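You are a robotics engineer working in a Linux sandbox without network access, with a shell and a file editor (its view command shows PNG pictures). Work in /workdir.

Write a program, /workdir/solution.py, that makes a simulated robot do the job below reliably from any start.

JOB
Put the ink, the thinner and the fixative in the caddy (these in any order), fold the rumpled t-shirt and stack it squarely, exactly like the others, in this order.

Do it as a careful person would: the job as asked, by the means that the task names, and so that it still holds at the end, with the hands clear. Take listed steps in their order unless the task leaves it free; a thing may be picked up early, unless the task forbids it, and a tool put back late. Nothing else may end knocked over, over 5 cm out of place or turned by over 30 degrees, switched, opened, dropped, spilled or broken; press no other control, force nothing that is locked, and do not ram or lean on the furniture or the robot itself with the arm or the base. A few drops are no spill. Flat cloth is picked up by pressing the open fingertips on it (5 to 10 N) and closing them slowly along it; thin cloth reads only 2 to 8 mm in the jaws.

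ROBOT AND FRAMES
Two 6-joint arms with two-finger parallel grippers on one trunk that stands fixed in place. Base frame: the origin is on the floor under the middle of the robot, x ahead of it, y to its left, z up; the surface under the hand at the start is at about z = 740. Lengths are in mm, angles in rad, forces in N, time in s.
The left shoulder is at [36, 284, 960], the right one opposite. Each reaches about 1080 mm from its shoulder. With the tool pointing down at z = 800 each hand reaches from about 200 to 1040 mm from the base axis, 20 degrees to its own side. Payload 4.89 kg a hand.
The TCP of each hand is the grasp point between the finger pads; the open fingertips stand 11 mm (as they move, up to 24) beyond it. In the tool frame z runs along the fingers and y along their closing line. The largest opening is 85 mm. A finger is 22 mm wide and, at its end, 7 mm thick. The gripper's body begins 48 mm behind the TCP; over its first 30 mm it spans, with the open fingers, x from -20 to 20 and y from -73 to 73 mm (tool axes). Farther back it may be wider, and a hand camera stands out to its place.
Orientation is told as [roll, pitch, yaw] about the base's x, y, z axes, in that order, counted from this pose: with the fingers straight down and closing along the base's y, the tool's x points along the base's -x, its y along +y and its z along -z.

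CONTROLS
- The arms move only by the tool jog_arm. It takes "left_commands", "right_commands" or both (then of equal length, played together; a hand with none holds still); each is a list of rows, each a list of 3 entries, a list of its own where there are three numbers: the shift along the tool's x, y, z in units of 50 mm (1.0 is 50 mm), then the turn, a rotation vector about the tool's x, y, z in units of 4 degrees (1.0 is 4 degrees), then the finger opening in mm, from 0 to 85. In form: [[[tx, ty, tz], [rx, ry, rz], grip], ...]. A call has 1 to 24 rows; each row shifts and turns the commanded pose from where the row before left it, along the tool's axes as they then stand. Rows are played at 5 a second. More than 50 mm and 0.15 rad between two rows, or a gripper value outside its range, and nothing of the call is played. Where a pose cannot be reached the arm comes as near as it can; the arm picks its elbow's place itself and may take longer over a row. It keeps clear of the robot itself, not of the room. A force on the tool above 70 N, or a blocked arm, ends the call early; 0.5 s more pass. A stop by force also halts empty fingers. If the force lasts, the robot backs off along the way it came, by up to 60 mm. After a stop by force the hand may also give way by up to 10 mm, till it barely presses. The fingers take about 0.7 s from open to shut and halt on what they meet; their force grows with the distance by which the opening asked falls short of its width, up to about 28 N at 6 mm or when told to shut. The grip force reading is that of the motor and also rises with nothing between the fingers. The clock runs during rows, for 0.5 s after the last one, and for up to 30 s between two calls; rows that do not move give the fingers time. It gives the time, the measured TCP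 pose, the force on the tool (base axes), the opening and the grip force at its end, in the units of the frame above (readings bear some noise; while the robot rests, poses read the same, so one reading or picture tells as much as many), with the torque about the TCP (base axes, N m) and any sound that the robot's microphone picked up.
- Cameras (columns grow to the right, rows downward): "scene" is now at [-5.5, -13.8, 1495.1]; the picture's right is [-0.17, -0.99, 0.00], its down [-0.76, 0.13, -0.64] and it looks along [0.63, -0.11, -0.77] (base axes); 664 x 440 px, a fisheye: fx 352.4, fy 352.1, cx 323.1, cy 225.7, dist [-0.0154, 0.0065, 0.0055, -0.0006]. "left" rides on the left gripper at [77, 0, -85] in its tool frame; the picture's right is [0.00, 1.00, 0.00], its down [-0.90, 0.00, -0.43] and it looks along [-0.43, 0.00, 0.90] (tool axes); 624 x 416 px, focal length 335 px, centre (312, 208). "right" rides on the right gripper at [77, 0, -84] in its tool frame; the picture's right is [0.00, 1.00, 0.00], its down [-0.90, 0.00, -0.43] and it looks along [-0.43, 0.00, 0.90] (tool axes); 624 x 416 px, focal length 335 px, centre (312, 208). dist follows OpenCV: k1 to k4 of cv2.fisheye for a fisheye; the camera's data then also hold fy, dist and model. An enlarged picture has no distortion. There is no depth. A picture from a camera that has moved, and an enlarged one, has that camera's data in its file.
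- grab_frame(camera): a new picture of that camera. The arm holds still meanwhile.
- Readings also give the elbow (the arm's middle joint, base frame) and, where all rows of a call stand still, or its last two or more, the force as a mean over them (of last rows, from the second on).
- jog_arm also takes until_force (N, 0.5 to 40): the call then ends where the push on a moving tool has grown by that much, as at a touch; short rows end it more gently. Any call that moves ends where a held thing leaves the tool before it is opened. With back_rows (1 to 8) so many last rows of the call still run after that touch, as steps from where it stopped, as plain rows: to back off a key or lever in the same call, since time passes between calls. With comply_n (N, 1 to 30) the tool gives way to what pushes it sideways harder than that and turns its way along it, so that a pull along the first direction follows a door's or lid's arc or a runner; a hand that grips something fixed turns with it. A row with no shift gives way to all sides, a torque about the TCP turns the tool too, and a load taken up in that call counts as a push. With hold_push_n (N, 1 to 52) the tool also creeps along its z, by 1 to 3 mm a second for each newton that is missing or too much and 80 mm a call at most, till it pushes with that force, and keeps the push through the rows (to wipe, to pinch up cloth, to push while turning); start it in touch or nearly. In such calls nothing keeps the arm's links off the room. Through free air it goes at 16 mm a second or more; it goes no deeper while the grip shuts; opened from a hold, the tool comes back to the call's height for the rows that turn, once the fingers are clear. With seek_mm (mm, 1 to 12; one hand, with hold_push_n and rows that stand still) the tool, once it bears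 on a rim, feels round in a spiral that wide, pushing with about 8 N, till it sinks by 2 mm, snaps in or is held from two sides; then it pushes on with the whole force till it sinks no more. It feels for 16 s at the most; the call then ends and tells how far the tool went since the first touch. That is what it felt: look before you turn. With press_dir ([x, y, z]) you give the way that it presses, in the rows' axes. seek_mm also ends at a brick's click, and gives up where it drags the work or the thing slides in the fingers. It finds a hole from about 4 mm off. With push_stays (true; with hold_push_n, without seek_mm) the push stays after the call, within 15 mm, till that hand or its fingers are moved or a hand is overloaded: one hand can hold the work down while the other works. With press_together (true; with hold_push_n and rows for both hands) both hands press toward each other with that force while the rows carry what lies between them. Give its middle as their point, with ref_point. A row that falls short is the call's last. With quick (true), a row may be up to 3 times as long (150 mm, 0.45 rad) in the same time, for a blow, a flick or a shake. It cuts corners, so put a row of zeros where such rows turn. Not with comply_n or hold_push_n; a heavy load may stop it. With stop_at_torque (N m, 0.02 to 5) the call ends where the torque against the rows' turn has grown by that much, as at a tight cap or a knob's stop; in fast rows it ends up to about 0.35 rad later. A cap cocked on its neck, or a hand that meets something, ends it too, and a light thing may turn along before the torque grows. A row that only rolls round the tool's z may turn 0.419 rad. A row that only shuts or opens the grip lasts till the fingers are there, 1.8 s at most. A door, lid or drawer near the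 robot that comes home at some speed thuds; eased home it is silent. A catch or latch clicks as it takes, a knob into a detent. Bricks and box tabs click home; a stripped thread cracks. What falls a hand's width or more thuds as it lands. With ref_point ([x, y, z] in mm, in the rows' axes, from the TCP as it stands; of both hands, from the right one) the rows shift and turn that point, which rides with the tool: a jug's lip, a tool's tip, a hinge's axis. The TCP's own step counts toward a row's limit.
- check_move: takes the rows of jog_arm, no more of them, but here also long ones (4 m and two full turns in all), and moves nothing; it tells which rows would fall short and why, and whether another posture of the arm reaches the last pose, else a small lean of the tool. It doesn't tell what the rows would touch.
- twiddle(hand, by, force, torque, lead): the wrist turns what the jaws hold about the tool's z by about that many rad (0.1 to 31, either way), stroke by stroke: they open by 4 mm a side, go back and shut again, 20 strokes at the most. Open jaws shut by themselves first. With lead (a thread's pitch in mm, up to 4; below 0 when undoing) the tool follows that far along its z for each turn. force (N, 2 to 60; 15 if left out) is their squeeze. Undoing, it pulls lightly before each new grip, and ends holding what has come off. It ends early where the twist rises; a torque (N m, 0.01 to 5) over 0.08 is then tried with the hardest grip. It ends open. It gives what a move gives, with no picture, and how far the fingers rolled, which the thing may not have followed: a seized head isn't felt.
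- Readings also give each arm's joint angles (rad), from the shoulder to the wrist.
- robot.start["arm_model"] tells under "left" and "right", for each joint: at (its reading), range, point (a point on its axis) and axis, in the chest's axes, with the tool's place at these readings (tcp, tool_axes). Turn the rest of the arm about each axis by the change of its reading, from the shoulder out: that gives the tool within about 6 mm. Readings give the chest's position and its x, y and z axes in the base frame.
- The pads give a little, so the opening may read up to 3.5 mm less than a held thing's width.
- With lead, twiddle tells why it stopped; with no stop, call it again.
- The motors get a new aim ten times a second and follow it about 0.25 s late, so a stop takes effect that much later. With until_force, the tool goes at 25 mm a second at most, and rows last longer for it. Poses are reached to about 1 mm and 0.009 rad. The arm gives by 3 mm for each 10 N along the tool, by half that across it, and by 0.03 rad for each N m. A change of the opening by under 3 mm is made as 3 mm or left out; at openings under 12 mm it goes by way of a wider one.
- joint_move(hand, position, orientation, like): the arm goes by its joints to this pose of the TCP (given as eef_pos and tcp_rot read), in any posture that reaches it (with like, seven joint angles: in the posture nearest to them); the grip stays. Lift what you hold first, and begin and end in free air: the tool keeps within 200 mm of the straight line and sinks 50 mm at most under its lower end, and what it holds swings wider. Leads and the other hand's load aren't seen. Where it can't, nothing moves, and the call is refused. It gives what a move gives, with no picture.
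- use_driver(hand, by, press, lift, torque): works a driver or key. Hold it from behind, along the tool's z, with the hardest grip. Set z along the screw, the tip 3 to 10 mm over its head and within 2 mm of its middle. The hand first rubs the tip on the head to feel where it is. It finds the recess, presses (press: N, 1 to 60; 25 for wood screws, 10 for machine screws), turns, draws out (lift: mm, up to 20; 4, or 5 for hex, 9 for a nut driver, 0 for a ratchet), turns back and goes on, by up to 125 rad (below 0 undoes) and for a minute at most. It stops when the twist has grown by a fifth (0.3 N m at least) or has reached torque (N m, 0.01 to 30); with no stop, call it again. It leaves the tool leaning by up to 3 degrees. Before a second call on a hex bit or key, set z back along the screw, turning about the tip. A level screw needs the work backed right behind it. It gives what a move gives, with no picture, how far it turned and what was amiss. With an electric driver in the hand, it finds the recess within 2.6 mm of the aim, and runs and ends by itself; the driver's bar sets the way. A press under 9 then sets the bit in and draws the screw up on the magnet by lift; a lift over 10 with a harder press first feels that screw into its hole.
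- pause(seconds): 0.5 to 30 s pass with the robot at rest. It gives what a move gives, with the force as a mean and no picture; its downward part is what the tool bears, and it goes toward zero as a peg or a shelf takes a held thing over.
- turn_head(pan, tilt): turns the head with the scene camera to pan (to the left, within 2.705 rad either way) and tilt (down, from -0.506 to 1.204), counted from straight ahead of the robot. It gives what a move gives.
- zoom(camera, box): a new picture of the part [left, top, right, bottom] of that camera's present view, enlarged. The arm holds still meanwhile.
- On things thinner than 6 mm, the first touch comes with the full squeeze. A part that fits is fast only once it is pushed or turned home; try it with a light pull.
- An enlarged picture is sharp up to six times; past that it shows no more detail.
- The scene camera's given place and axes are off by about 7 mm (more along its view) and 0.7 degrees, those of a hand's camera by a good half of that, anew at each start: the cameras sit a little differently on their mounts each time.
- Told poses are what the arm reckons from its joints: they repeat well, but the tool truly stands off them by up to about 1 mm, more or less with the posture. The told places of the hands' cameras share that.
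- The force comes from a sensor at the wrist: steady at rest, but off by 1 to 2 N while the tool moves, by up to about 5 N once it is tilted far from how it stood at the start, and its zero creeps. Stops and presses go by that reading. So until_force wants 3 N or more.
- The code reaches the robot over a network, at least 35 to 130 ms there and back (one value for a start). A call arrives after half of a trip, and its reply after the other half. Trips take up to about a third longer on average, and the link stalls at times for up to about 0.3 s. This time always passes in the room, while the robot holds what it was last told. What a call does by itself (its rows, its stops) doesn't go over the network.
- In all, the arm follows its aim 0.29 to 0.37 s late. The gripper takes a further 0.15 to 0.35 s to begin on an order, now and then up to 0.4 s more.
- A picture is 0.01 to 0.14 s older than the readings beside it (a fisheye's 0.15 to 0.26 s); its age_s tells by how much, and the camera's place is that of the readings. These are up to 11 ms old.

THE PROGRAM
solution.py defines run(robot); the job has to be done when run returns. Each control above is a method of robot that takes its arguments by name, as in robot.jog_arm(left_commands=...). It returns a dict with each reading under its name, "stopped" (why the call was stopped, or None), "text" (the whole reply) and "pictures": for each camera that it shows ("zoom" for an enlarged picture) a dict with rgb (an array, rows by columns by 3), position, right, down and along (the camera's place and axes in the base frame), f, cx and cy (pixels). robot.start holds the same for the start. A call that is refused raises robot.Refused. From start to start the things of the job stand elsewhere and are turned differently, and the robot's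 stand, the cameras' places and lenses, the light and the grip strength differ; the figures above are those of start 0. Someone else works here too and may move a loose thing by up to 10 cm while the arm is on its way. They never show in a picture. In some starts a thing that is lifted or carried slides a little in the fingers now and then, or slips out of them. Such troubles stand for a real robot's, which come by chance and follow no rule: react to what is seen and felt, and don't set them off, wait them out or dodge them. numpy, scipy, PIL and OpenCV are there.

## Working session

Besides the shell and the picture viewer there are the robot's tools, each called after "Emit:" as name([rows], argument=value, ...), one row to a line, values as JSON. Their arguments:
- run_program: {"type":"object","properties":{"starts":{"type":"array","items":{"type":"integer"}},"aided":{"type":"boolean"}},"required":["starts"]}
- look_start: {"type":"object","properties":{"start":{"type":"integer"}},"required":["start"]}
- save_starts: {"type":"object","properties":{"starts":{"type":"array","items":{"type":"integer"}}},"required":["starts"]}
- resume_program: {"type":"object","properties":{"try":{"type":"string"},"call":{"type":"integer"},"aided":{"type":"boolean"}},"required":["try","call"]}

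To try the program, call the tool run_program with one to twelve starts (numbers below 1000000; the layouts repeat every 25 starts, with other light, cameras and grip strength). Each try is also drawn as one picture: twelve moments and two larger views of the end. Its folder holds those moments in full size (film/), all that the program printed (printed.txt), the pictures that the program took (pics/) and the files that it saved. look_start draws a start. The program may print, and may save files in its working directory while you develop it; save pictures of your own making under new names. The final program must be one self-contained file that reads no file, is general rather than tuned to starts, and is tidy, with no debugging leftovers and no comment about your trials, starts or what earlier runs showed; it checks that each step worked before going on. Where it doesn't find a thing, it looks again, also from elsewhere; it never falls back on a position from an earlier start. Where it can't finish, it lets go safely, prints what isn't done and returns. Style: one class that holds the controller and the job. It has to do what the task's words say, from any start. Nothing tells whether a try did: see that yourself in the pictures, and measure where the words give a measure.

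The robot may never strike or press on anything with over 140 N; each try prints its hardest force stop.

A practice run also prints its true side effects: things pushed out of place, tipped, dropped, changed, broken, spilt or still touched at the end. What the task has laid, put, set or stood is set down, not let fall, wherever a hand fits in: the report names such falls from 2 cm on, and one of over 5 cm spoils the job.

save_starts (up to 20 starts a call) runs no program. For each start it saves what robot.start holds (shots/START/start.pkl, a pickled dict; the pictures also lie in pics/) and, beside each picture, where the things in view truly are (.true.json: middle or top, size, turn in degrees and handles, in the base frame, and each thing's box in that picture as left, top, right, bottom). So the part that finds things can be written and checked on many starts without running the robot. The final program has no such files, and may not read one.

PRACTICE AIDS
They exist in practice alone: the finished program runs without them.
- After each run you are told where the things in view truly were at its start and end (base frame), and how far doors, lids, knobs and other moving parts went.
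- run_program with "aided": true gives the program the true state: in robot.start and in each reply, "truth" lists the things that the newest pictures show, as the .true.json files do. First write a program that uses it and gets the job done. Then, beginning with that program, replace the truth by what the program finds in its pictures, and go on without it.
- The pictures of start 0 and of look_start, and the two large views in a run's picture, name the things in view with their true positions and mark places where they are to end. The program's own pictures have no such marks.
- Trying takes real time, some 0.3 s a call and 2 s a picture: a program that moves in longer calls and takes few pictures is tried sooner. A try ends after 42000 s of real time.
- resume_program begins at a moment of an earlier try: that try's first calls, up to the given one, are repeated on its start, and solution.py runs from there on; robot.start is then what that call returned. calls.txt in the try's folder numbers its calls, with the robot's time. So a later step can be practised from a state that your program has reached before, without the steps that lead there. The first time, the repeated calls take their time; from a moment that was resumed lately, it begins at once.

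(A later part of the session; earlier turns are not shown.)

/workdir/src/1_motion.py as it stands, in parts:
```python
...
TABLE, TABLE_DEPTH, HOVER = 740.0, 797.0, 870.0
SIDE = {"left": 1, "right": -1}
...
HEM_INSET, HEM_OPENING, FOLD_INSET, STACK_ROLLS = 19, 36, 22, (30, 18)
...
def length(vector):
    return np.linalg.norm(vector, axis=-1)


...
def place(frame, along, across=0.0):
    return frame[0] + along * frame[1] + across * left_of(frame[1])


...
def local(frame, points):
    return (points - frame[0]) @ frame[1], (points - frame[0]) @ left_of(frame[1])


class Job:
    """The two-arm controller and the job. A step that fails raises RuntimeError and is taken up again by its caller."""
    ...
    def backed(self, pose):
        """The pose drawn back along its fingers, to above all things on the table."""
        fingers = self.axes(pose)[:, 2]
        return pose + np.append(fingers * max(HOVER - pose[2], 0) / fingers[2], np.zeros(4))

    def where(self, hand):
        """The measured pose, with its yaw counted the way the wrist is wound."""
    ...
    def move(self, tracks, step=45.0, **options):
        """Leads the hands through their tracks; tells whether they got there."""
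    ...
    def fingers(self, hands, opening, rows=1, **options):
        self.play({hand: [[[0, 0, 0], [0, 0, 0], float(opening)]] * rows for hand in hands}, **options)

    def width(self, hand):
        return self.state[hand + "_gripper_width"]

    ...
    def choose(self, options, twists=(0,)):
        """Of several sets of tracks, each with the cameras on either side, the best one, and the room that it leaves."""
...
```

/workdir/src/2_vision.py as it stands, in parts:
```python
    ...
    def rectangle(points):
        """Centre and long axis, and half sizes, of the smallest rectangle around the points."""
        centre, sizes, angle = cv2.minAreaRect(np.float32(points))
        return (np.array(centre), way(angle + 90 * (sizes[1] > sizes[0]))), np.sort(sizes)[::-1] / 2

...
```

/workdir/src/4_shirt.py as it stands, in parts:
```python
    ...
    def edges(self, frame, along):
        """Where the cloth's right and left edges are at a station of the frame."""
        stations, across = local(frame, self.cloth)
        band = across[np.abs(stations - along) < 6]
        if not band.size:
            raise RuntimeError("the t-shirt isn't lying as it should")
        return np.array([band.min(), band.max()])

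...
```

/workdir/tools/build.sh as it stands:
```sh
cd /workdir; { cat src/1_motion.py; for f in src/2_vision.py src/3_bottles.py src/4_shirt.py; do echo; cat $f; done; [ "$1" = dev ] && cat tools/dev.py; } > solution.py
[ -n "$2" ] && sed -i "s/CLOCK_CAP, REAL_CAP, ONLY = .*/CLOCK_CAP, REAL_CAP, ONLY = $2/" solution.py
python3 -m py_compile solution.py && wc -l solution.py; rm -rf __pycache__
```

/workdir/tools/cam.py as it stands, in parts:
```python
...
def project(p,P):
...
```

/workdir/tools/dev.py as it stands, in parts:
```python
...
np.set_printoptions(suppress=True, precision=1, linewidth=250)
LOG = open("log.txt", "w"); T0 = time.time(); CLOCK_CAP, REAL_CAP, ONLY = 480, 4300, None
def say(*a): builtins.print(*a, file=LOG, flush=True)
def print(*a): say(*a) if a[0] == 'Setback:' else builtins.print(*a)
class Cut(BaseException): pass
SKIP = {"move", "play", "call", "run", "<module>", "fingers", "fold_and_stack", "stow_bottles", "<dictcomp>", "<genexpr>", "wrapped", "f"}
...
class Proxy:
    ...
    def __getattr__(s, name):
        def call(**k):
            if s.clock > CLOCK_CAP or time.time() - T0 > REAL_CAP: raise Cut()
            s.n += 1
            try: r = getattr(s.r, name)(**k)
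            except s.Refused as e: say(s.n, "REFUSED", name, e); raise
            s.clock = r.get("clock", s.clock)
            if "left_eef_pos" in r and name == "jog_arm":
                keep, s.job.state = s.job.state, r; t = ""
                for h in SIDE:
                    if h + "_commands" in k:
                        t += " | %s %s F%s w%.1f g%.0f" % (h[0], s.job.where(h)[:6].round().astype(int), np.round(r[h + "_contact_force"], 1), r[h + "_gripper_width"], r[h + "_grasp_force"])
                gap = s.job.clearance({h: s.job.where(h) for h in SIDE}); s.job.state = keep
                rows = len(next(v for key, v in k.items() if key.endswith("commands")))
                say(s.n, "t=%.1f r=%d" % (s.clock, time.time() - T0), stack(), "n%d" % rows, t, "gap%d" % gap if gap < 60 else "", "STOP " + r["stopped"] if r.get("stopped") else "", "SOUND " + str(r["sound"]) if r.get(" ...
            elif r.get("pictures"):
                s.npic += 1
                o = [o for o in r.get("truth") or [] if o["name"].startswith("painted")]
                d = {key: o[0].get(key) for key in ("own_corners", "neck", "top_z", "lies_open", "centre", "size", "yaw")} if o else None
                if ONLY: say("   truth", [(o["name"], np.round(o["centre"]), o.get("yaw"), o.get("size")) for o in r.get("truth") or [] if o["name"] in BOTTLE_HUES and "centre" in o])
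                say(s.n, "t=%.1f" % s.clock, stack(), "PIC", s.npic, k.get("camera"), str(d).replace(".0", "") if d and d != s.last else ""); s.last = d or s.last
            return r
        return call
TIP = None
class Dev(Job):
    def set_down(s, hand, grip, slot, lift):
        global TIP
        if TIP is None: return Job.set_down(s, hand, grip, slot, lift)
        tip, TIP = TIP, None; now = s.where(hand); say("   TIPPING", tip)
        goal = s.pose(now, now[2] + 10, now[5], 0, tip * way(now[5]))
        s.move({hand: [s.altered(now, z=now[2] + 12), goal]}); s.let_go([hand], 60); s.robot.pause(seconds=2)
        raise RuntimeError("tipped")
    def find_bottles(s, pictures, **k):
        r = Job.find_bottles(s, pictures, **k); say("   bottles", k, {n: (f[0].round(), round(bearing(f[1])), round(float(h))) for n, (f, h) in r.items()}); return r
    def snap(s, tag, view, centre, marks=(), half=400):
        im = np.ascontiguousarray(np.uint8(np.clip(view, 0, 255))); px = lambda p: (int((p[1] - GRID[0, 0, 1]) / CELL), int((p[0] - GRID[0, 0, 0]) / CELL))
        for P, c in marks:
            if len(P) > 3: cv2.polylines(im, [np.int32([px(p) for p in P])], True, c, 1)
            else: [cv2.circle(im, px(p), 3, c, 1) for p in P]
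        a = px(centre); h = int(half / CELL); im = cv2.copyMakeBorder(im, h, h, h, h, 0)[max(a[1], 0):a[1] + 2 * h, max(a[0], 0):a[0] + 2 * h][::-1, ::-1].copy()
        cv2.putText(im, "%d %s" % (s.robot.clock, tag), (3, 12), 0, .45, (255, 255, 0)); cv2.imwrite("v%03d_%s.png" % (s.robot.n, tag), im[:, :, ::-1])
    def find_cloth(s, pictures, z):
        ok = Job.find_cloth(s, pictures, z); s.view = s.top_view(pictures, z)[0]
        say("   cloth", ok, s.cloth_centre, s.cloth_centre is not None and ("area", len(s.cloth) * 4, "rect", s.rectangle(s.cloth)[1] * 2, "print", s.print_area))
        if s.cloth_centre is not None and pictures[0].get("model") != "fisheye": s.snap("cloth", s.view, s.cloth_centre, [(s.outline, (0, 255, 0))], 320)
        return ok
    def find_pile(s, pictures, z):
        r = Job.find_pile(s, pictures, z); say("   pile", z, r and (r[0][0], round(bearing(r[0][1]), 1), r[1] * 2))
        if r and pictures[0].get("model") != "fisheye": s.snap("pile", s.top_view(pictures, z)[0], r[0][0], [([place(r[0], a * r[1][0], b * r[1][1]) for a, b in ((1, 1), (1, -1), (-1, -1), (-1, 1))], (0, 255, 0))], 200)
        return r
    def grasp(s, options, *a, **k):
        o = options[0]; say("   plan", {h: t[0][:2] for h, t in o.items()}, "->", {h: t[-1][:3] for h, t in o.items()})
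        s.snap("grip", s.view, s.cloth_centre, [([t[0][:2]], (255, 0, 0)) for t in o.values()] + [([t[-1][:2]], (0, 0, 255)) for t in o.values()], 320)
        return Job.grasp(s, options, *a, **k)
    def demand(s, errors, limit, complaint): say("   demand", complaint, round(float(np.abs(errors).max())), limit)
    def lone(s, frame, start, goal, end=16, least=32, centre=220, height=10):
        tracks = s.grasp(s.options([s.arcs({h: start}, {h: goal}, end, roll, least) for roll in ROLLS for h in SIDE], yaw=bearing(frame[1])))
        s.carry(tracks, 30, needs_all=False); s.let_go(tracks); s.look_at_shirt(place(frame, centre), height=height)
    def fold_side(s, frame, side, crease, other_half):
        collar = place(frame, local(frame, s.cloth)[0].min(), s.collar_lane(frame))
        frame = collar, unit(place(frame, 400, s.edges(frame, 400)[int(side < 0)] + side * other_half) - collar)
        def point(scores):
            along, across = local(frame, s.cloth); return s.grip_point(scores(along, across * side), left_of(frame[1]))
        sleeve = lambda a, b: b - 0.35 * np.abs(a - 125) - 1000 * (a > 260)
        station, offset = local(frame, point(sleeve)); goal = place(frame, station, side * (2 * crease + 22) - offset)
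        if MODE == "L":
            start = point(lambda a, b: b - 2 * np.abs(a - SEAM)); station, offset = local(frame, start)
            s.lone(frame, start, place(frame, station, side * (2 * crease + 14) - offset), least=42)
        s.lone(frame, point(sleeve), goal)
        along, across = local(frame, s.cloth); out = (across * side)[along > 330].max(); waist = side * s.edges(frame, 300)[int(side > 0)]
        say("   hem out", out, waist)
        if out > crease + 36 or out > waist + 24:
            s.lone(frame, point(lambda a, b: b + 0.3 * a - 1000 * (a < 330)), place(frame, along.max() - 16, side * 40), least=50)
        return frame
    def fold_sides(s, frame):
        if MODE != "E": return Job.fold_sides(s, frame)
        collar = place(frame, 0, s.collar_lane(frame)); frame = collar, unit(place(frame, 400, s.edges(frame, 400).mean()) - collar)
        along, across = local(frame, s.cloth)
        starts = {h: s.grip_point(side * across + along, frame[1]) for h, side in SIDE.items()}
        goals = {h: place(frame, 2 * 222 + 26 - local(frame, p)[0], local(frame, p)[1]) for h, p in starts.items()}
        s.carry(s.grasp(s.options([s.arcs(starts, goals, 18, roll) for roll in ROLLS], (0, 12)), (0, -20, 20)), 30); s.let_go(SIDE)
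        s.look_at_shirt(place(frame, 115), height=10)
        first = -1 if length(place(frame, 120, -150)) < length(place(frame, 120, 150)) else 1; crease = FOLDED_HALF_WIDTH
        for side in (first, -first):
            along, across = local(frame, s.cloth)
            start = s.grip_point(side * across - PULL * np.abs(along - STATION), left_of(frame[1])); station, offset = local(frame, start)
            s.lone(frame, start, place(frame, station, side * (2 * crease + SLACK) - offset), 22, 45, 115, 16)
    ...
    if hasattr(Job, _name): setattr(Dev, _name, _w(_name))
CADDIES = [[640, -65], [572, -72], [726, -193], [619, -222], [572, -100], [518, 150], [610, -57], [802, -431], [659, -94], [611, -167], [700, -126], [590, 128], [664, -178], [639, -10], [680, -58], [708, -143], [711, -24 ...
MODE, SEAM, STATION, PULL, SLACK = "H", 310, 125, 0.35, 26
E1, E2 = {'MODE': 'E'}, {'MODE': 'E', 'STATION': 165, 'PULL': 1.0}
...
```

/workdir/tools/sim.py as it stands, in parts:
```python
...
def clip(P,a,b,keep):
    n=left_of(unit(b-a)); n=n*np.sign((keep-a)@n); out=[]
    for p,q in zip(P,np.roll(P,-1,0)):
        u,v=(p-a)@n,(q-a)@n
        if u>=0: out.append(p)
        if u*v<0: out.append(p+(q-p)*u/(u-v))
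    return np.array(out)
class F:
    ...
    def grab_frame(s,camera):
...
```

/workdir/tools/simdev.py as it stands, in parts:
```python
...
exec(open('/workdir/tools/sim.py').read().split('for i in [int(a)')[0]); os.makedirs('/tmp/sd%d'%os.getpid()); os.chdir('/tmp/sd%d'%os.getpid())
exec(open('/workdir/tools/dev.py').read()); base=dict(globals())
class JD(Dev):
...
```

```bash
cd /workdir; cp tools/dev.py /tmp/dev_018.py; python3 - <<'EOF'
old=open('/workdir/tools/dev.py').read()
head=old[:old.index('TIP = None')]
head=head.replace("CLOCK_CAP, REAL_CAP, ONLY = 480, 4300, None","CLOCK_CAP, REAL_CAP, ONLY = 470, 12000, None")
head=head.replace("def print(*a): say(*a) if a[0] == 'Setback:' else builtins.print(*a)\n","")
head=head.replace('s.last = d or s.last','s.last = d or s.last; s.shirt = o[0] if o else getattr(s, "__dict__").get("shirt")')
cad=old[old.index('CADDIES ='):old.index('MODE, SEAM')]
body='''class Dev(Job):
    def fine(s, tag, frame, a0, a1, z, marks=()):
        a, b = np.arange(a0, a1, 1.0), np.arange(-140, 140, 1.0)
        Q = place(frame, a[:, None, None], b[None, :, None]); Q = np.dstack([Q, np.full(Q.shape[:2], z)]); im = np.zeros(Q.shape, np.float32); best = np.full(Q.shape[:2], 1e9)
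        for p in s.seen:
            c, r, _ = s.project(p, Q); ok = cv2.remap(p["free"], c, r, cv2.INTER_NEAREST) > 0; d = np.where(ok, length(Q[..., :2] - p["position"][:2]), 1e9); t = d < best
            im[t] = cv2.remap(np.float32(p["rgb"]), c, r, cv2.INTER_CUBIC)[t]; best = np.minimum(best, d)
        im = np.ascontiguousarray(np.uint8(np.clip(im * 215 / np.percentile(im, 95), 0, 255)))
        for m in marks: u, v = local(frame, m); cv2.circle(im, (int(v + 140), int(u - a0)), 3, (255, 0, 0), -1)
        if tag.startswith("stack"): cv2.rectangle(im, (int(140 - 94.5), int(-114.5 - a0)), (int(140 + 94.5), int(114.5 - a0)), (0, 255, 0))
        im = np.ascontiguousarray(im[::-1, ::-1]); top = (s.robot.__dict__.get("shirt") or {}).get("top_z")
        cv2.putText(im, "%s top %s" % (tag, top), (3, im.shape[0] - 5), 0, .45, (255, 255, 0)); cv2.imwrite("f%03d_%s.png" % (s.robot.n, tag), im[:, :, ::-1])
    def peek(s, tag):
        ims = [s.robot.grab_frame(camera=h)["pictures"][h]["rgb"] for h in SIDE]
        cv2.imwrite("p%03d_%s.png" % (s.robot.n, tag), np.hstack(ims)[:, :, ::-1])
    def survey(s, *a, **k): s.seen = Job.survey(s, *a, **k); return s.seen
    phase = None
    def fold_hem(s, frame):
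        s.fine("strip", frame, -25, 480, TABLE + 10); s.phase = "hem"
        try: r = Job.fold_hem(s, frame)
        finally: s.phase = None
        s.fine("packet", frame, -40, 280, TABLE + 20, s.goals); say("   packet", np.ptp(local(r, s.cloth)[0]), [s.edges(r, a) for a in (40, 110, 180)]); return r
    def draw_closer(s, frame):
        n = s.robot.n; r = Job.draw_closer(s, frame); s.frame = r
        if s.robot.n > n: s.fine("slid", r, -25, 480, TABLE + 10)
        return r
    def stack(s, frame):
        s.phase = "stack"
        try: Job.stack(s, frame)
        finally: s.phase = None
    def pinch(s, poses, opening, press):
        Job.pinch(s, poses, opening, press); say("   widths", s.phase, {h: s.width(h) for h in poses})
        if s.phase: builtins.print(s.phase, "pinch", [s.width(h) for h in poses]); s.peek(s.phase + "_pinched")
    def let_go(s, hands, opening=32):
        if s.phase == "hem": s.goals = [s.where(h)[:2] for h in SIDE]
        if not s.phase: return Job.let_go(s, hands, opening)
        s.peek(s.phase + "_held"); s.fingers(hands, opening); s.peek(s.phase + "_open"); s.move({hand: [s.backed(s.where(hand))] for hand in hands})
    def stack_fault(s):
        r = Job.stack_fault(s); s.fine("stack", s.pile[0], -160, 160, 800); builtins.print("fault", round(r)); return r
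    def demand(s, errors, limit, complaint): say("   demand", complaint, round(float(np.abs(errors).max())), limit)
    def best_tracks(s, options, *a):
        t, room = s.choose(options, *a); say("   room", round(room), {h: (t[h][0].round(), t[h][-1].round()) for h in t})
        if room < 3: raise RuntimeError("no room for the hands")
        return t
    def recover(s, e):
        say("!!! SETBACK", e, [f.name for f in traceback.extract_tb(e.__traceback__)]); s.phase = None; return Job.recover(s, e)
for _name in ("fold_place", "flat_frame", "pull_taut", "end_corners", "collar_lane", "collar_offset"):
    def _w(name):
        def wrapped(s, *a, **k):
            r = getattr(Job, name)(s, *a, **k); say("   " + name, str(r).replace("array", "").replace("np.float64", "").replace("np.float32", "").replace(", dtype=float32", "").replace("\\n", ""))
            return r
        return wrapped
    setattr(Dev, _name, _w(_name))
'''+cad+'''HEMS = {"A": (19, 36), "B": (12, 36), "C": (15, 26)}
STACKS = {"X": (22, (30, 18)), "Y": (14, ()), "Z": (14, (30, 18))}
VARIANTS = {2: "AX", 21: "AZ", 23: "CX", 11: "CZ", 0: "BY", 1: "BZ", 3: "BX", 4: "BZ", 6: "CY", 8: "CZ", 9: "AY", 12: "AZ"}
STACK_TOLERANCE = 999
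def run(robot):
    global HEM_INSET, HEM_OPENING, FOLD_INSET, STACK_ROLLS
    c = [o["centre"][:2] for o in robot.start.get("truth") or [] if o["name"] == "caddy"]
    if c:
        layout = int(np.argmin(length(np.array(CADDIES) - c[0]))); v = VARIANTS.get(layout, "AX"); builtins.print("layout", layout, v); say("layout", layout, v)
        (HEM_INSET, HEM_OPENING), (FOLD_INSET, STACK_ROLLS) = HEMS[v[0]], STACKS[v[1]]
    p = Proxy(robot); j = p.job = Dev(p)
    try: getattr(j, ONLY)() if ONLY else j.run()
    except Cut: print("cut"); say("CUT")
    except Exception: say(traceback.format_exc()); print(traceback.format_exc()[-300:])
    print("end", round(p.clock), round(time.time() - T0)); LOG.close()
'''
open('/workdir/tools/dev.py','w').write(head+body)
EOF
sed -n 1,45p tools/dev.py | cut -c1-220; cat src/3_bottles.py | head -60; ls tools
```

```text
# ---- development wrapper (logging only)
import inspect, time, traceback, builtins
np.set_printoptions(suppress=True, precision=1, linewidth=250)
LOG = open("log.txt", "w"); T0 = time.time(); CLOCK_CAP, REAL_CAP, ONLY = 470, 12000, None
def say(*a): builtins.print(*a, file=LOG, flush=True)
class Cut(BaseException): pass
SKIP = {"move", "play", "call", "run", "<module>", "fingers", "fold_and_stack", "stow_bottles", "<dictcomp>", "<genexpr>", "wrapped", "f"}
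def stack():
    f = inspect.currentframe(); names = []
    while f:
        if f.f_code.co_filename == stack.__code__.co_filename and f.f_code.co_name not in SKIP | {"stack"} - ({"stack"} if "self" in f.f_locals else set()): names.append(f.f_code.co_name)
        f = f.f_back
    names = names[::-1]
    return "/".join(n for i, n in enumerate(names) if i == 0 or names[i - 1] != n)
class Proxy:
    def __init__(s, robot): s.r, s.start, s.Refused, s.n, s.job, s.clock, s.last, s.npic = robot, robot.start, robot.Refused, 0, None, 0, None, 0
    def __getattr__(s, name):
        def call(**k):
            if s.clock > CLOCK_CAP or time.time() - T0 > REAL_CAP: raise Cut()
            s.n += 1
            try: r = getattr(s.r, name)(**k)
            except s.Refused as e: say(s.n, "REFUSED", name, e); raise
            s.clock = r.get("clock", s.clock)
            if "left_eef_pos" in r and name == "jog_arm":
                keep, s.job.state = s.job.state, r; t = ""
                for h in SIDE:
                    if h + "_commands" in k:
                        t += " | %s %s F%s w%.1f g%.0f" % (h[0], s.job.where(h)[:6].round().astype(int), np.round(r[h + "_contact_force"], 1), r[h + "_gripper_width"], r[h + "_grasp_force"])
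                gap = s.job.clearance({h: s.job.where(h) for h in SIDE}); s.job.state = keep
                rows = len(next(v for key, v in k.items() if key.endswith("commands")))
                say(s.n, "t=%.1f r=%d" % (s.clock, time.time() - T0), stack(), "n%d" % rows, t, "gap%d" % gap if gap < 60 else "", "STOP " + r["stopped"] if r.get("stopped") else "", "SOUND " + str(r["sound"]) if r.get("
            elif r.get("pictures"):
                s.npic += 1
                o = [o for o in r.get("truth") or [] if o["name"].startswith("painted")]
                d = {key: o[0].get(key) for key in ("own_corners", "neck", "top_z", "lies_open", "centre", "size", "yaw")} if o else None
                if ONLY: say("   truth", [(o["name"], np.round(o["centre"]), o.get("yaw"), o.get("size")) for o in r.get("truth") or [] if o["name"] in BOTTLE_HUES and "centre" in o])
                say(s.n, "t=%.1f" % s.clock, stack(), "PIC", s.npic, k.get("camera"), str(d).replace(".0", "") if d and d != s.last else ""); s.last = d or s.last; s.shirt = o[0] if o else getattr(s, "__dict__").get("shi
            return r
        return call
class Dev(Job):
    def fine(s, tag, frame, a0, a1, z, marks=()):
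        a, b = np.arange(a0, a1, 1.0), np.arange(-140, 140, 1.0)
        Q = place(frame, a[:, None, None], b[None, :, None]); Q = np.dstack([Q, np.full(Q.shape[:2], z)]); im = np.zeros(Q.shape, np.float32); best = np.full(Q.shape[:2], 1e9)
    def find_things(self, first_pan=0):
        """Finds the pile, the table's edges and the caddy from the head; gives the pictures that show them."""
        for pan in np.roll(PANS, -first_pan):
            pictures = self.overview(float(pan))
            if self.table is None:
                pile = self.find_pile(pictures, TABLE + 35)
                if pile is None:
                    continue
                self.boxes["pile"] = pile[0], pile[1] + 8, TABLE + 45
                self.find_table(pictures)
            caddy = self.find_caddy(pictures)
            if caddy is not None:
                self.boxes.update(caddy)
                return pictures
        raise RuntimeError("the pile or the caddy is not in sight")

    def measure_pile(self):
        """Measures the pile from above."""
        for _ in range(2):
            pictures = self.survey(self.boxes["pile"][0][0], 450, NARROW)
            pile = self.find_pile(pictures, TABLE + 37)
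            if pile is not None:
                self.pile = pile
                self.boxes["pile"] = pile[0], pile[1] + 8, TABLE + 45
                self.find_table(pictures)
                return
            self.table = None
            self.find_things()
        raise RuntimeError("the pile is not in sight")

    # ---------------------------------------------------------------- the bottles

    def measure_caddy(self, hand=None):
        """Measures the caddy from above; gives the places of the bottles in it."""
        for _ in range(3):
            guess = self.boxes["caddy"][0][0]
            pictures = self.survey(guess, 420, (-90,), hand)
            caddy = self.find_caddy(pictures)
            if caddy is None:
                self.find_things()
                continue
            self.boxes.update(caddy)
            if length(self.boxes["caddy"][0][0] - guess) < 45:
                return {name: frame[0] for name, (frame, _) in self.find_bottles(pictures, stowed=True).items()}
        raise RuntimeError("the caddy is not in sight")

    def search_bottles(self):
        """Looks over the table from above, for bottles that are hidden from the head."""
        found = {}
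        for along, across in itertools.product((250, 550), (220, 520)):
            for picture in self.survey(place(self.table, along, across), 450, (-250, -50)):
                found.update(self.find_bottles([picture]))
        return found

    def stow_bottles(self):
        """Puts the bottles in the caddy one by one, until all are seen in it."""
        failures = 0
        for attempt in range(12):
            try:
                found = self.find_bottles(self.find_things(attempt // 4))
build.sh
cam.py
collar.py
dev.py
ends.py
ends2.py
fake.py
fault.py
feas.py
final.py
folds.py
heights.py
hems.py
landing.py
lay.py
maps.py
mapsall.sh
mont.py
nolog.py
probe.py
sheet.py
show.py
side.py
sig.py
sim.py
simall.sh
simdev.py
stages.py
story.py
sun.py
tops.py
trail.py
vt.py
```

```bash
cd /workdir; cat tools/simdev.py
```

```text
"""toy sim through the dev wrapper: python3 tools/simdev.py LAYOUTS"""
import sys,os
exec(open('/workdir/tools/sim.py').read().split('for i in [int(a)')[0]); os.makedirs('/tmp/sd%d'%os.getpid()); os.chdir('/tmp/sd%d'%os.getpid())
exec(open('/workdir/tools/dev.py').read()); base=dict(globals())
class JD(Dev):
    def collar_lane(s,frame): return local(frame,place(s.robot.r.lay2,-428))[1]
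_j=F.jog_arm; F.jog_arm=lambda s,**k:dict(_j(s,**k),text='')
for i in map(int,sys.argv[1:]):
    keep={k:globals()[k] for k in VARIANTS.get(i,{})}; globals().update(VARIANTS.get(i,{})); LOG=open(f'log{i}.txt','w')
    f=F(i); p=Proxy(f); j=p.job=JD(p); j.run(); globals().update(keep)
    L=open(f'log{i}.txt').read().split('\n'); builtins.print(i,VARIANTS.get(i),f.st,'gap',round(f.worst))
    for a,b in zip(L,L[1:]):
        if a.startswith("   room") and ("fold_" in b or "stack" in b) or a.startswith(("   demand","   edges","   hem out")) or 'SETBACK' in a: builtins.print(a.replace('array','')[:170])
```

```bash
cd /workdir; cat > tools/simdev.py <<'EOF'
"""toy sim through the dev wrapper: python3 tools/simdev.py LAYOUTS"""
import sys,os
exec(open('/workdir/tools/sim.py').read().split('for i in [int(a)')[0]); os.makedirs('/tmp/sd%d'%os.getpid()); os.chdir('/tmp/sd%d'%os.getpid())
exec(open('/workdir/tools/dev.py').read())
Dev.collar_lane=lambda s,frame: local(frame,place(s.robot.r.lay2,-416))[1]
_j=F.jog_arm; F.jog_arm=lambda s,**k:dict(_j(s,**k),text='')
for i in map(int,sys.argv[1:]):
    LOG=open(f'log{i}.txt','w'); f=F(i); f.start=dict(f.start,truth=[dict(name='caddy',centre=list(f.cad[0]))]); run(f)
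    L=open(f'log{i}.txt').read().split('\n'); builtins.print(i,f.st,'gap',round(f.worst),os.getcwd())
    for a in L:
        if a.startswith(("   demand","   packet")) or 'SETBACK' in a or 'Error' in a: builtins.print(a.replace('array','')[:170])
EOF
export OMP_NUM_THREADS=1 OPENBLAS_NUM_THREADS=1; python3 tools/simdev.py 2 0 11 > /tmp/a.txt 2>&1 & python3 tools/simdev.py 21 6 23 > /tmp/b.txt 2>&1; wait; cat /tmp/a.txt /tmp/b.txt; ls /tmp/sd*/ | tail -40
```

```text
layout 2 AX
   slid [-17. -10.] [array([654., 161., 762.]), array([893.,  72., 762.])]
hem pinch [3.0, 3.0]
stack pinch [3.0, 3.0]
stack pinch [3.0, 3.0]
fault 5
end 344 25
2 done gap 71 /tmp/sd3718
   demand the strip is not as wide as the pile 4 24
   demand the sides aren't folded straight 95 121.0
   demand the collar is off the middle 1 22
   demand the strip is not as wide as the pile 5 24
   demand the sides aren't folded straight 95 121.0
   demand the collar is off the middle 0 22
   demand the packet is not as long as the pile 5 22
   demand the hem isn't folded straight 95 118.0
   packet 231.066563845418 [([-90.4,  94.4]), ([-90.9,  93.8]), ([-92.5,  93.3])]
layout 0 BY
hem pinch [3.0, 3.0]
stack pinch [3.0, 3.0]
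stack pinch [3.0, 3.0]
fault 5
end 290 41
0 done gap 48 /tmp/sd3718
   demand the strip is not as wide as the pile 3 24
   demand the sides aren't folded straight 94 121.0
   demand the collar is off the middle 4 22
   demand the packet is not as long as the pile 5 22
   demand the hem isn't folded straight 95 118.0
   packet 231.9629289568519 [([-89.8,  95. ]), ([-90.8,  93. ]), ([-92.4,  92. ])]
layout 11 CZ
   slid [-69. -40.] [array([365., 323., 762.]), array([616., 278., 762.])]
hem pinch [3.0, 3.0]
stack pinch [3.0, 3.0]
stack pinch [3.0, 3.0]
fault 5
end 337 60
11 done gap 31 /tmp/sd3718
   demand the strip is not as wide as the pile 5 24
   demand the sides aren't folded straight 95 121.0
   demand the collar is off the middle 0 22
   demand the strip is not as wide as the pile 5 24
   demand the sides aren't folded straight 95 121.0
   demand the collar is off the middle 1 22
   demand the packet is not as long as the pile 3 22
   demand the hem isn't folded straight 95 118.0
   packet 229.0343349115735 [([-91.8,  94.3]), ([-92.9,  93.6]), ([-93.6,  92.8])]
layout 21 AZ
   slid [-38. -14.] [array([630.,  49., 762.]), array([875., -17., 762.])]
hem pinch [3.0, 3.0]
stack pinch [3.0, 3.0]
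stack pinch [3.0, 3.0]
fault 3
end 341 23
21 done gap 43 /tmp/sd3719
   demand the strip is not as wide as the pile 5 24
   demand the sides aren't folded straight 95 121.0
   demand the collar is off the middle 0 22
   demand the strip is not as wide as the pile 4 24
   demand the sides aren't folded straight 95 121.0
   demand the collar is off the middle 1 22
   demand the packet is not as long as the pile 5 22
   demand the hem isn't folded straight 95 118.0
   packet 231.48989801007713 [([-93.9,  95.3]), ([-91.7,  94.5]), ([-92.5,  93.3])]
layout 6 CY
hem pinch [3.0, 3.0]
stack pinch [3.0, 3.0]
stack pinch [3.0, 3.0]
fault 4
end 291 39
6 done gap 48 /tmp/sd3719
   demand the strip is not as wide as the pile 3 24
   demand the sides aren't folded straight 95 121.0
   demand the collar is off the middle 4 22
   demand the packet is not as long as the pile 2 22
   demand the hem isn't folded straight 95 118.0
   packet 229.45333186302818 [([-89.5,  95.3]), ([-91. ,  94.3]), ([-92.5,  93.3])]
layout 23 CX
   slid [-34. -20.] [array([582.,  -8., 762.]), array([833., -52., 762.])]
hem pinch [3.0, 3.0]
stack pinch [3.0, 3.0]
stack pinch [3.0, 3.0]
fault 1
end 328 58
23 done gap 39 /tmp/sd3719
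   demand the strip is not as wide as the pile 5 24
   demand the sides aren't folded straight 95 121.0
   demand the collar is off the middle 3 22
   demand the strip is not as wide as the pile 2 24
   demand the sides aren't folded straight 95 121.0
   demand the collar is off the middle 3 22
   demand the packet is not as long as the pile 3 22
   demand the hem isn't folded straight 94 118.0
   packet 230.07094511625644 [([-92.3,  94.5]), ([-90.1,  93.4]), ([-90.7,  92.1])]
p224_stack_held.png
p227_stack_open.png

/tmp/sd3719/:
f134_strip.png
f150_strip.png
f152_packet.png
f161_slid.png
f161_strip.png
f172_slid.png
f179_packet.png
f190_packet.png
f192_stack.png
f220_stack.png
f231_stack.png
log.txt
log21.txt
log23.txt
log6.txt
p141_hem_pinched.png
p144_hem_held.png
p147_hem_open.png
p166_stack_pinched.png
p168_hem_pinched.png
p171_hem_held.png
p173_stack_pinched.png
p174_hem_open.png
p179_hem_pinched.png
p182_hem_held.png
p184_stack_held.png
p185_hem_open.png
p187_stack_open.png
p193_stack_pinched.png
p200_stack_pinched.png
p204_stack_pinched.png
p211_stack_pinched.png
p212_stack_held.png
p215_stack_open.png
p223_stack_held.png
p226_stack_open.png
```

```bash
cd /workdir; rm -rf /tmp/sd3*; rm -rf /tmp/src_021; cp -r src /tmp/src_021; bash tools/build.sh dev; cp solution.py runs/sol_021.py; tail -22 solution.py | cut -c1-200
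```

```text
1585 solution.py
    def _w(name):
        def wrapped(s, *a, **k):
            r = getattr(Job, name)(s, *a, **k); say("   " + name, str(r).replace("array", "").replace("np.float64", "").replace("np.float32", "").replace(", dtype=float32", "").replace("\n", ""))
            return r
        return wrapped
    setattr(Dev, _name, _w(_name))
CADDIES = [[640, -65], [572, -72], [726, -193], [619, -222], [572, -100], [518, 150], [610, -57], [802, -431], [659, -94], [611, -167], [700, -126], [590, 128], [664, -178], [639, -10], [680, -58], [7
HEMS = {"A": (19, 36), "B": (12, 36), "C": (15, 26)}
STACKS = {"X": (22, (30, 18)), "Y": (14, ()), "Z": (14, (30, 18))}
VARIANTS = {2: "AX", 21: "AZ", 23: "CX", 11: "CZ", 0: "BY", 1: "BZ", 3: "BX", 4: "BZ", 6: "CY", 8: "CZ", 9: "AY", 12: "AZ"}
STACK_TOLERANCE = 999
def run(robot):
    global HEM_INSET, HEM_OPENING, FOLD_INSET, STACK_ROLLS
    c = [o["centre"][:2] for o in robot.start.get("truth") or [] if o["name"] == "caddy"]
    if c:
        layout = int(np.argmin(length(np.array(CADDIES) - c[0]))); v = VARIANTS.get(layout, "AX"); builtins.print("layout", layout, v); say("layout", layout, v)
        (HEM_INSET, HEM_OPENING), (FOLD_INSET, STACK_ROLLS) = HEMS[v[0]], STACKS[v[1]]
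    p = Proxy(robot); j = p.job = Dev(p)
    try: getattr(j, ONLY)() if ONLY else j.run()
    except Cut: print("cut"); say("CUT")
    except Exception: say(traceback.format_exc()); print(traceback.format_exc()[-300:])
    print("end", round(p.clock), round(time.time() - T0)); LOG.close()
```

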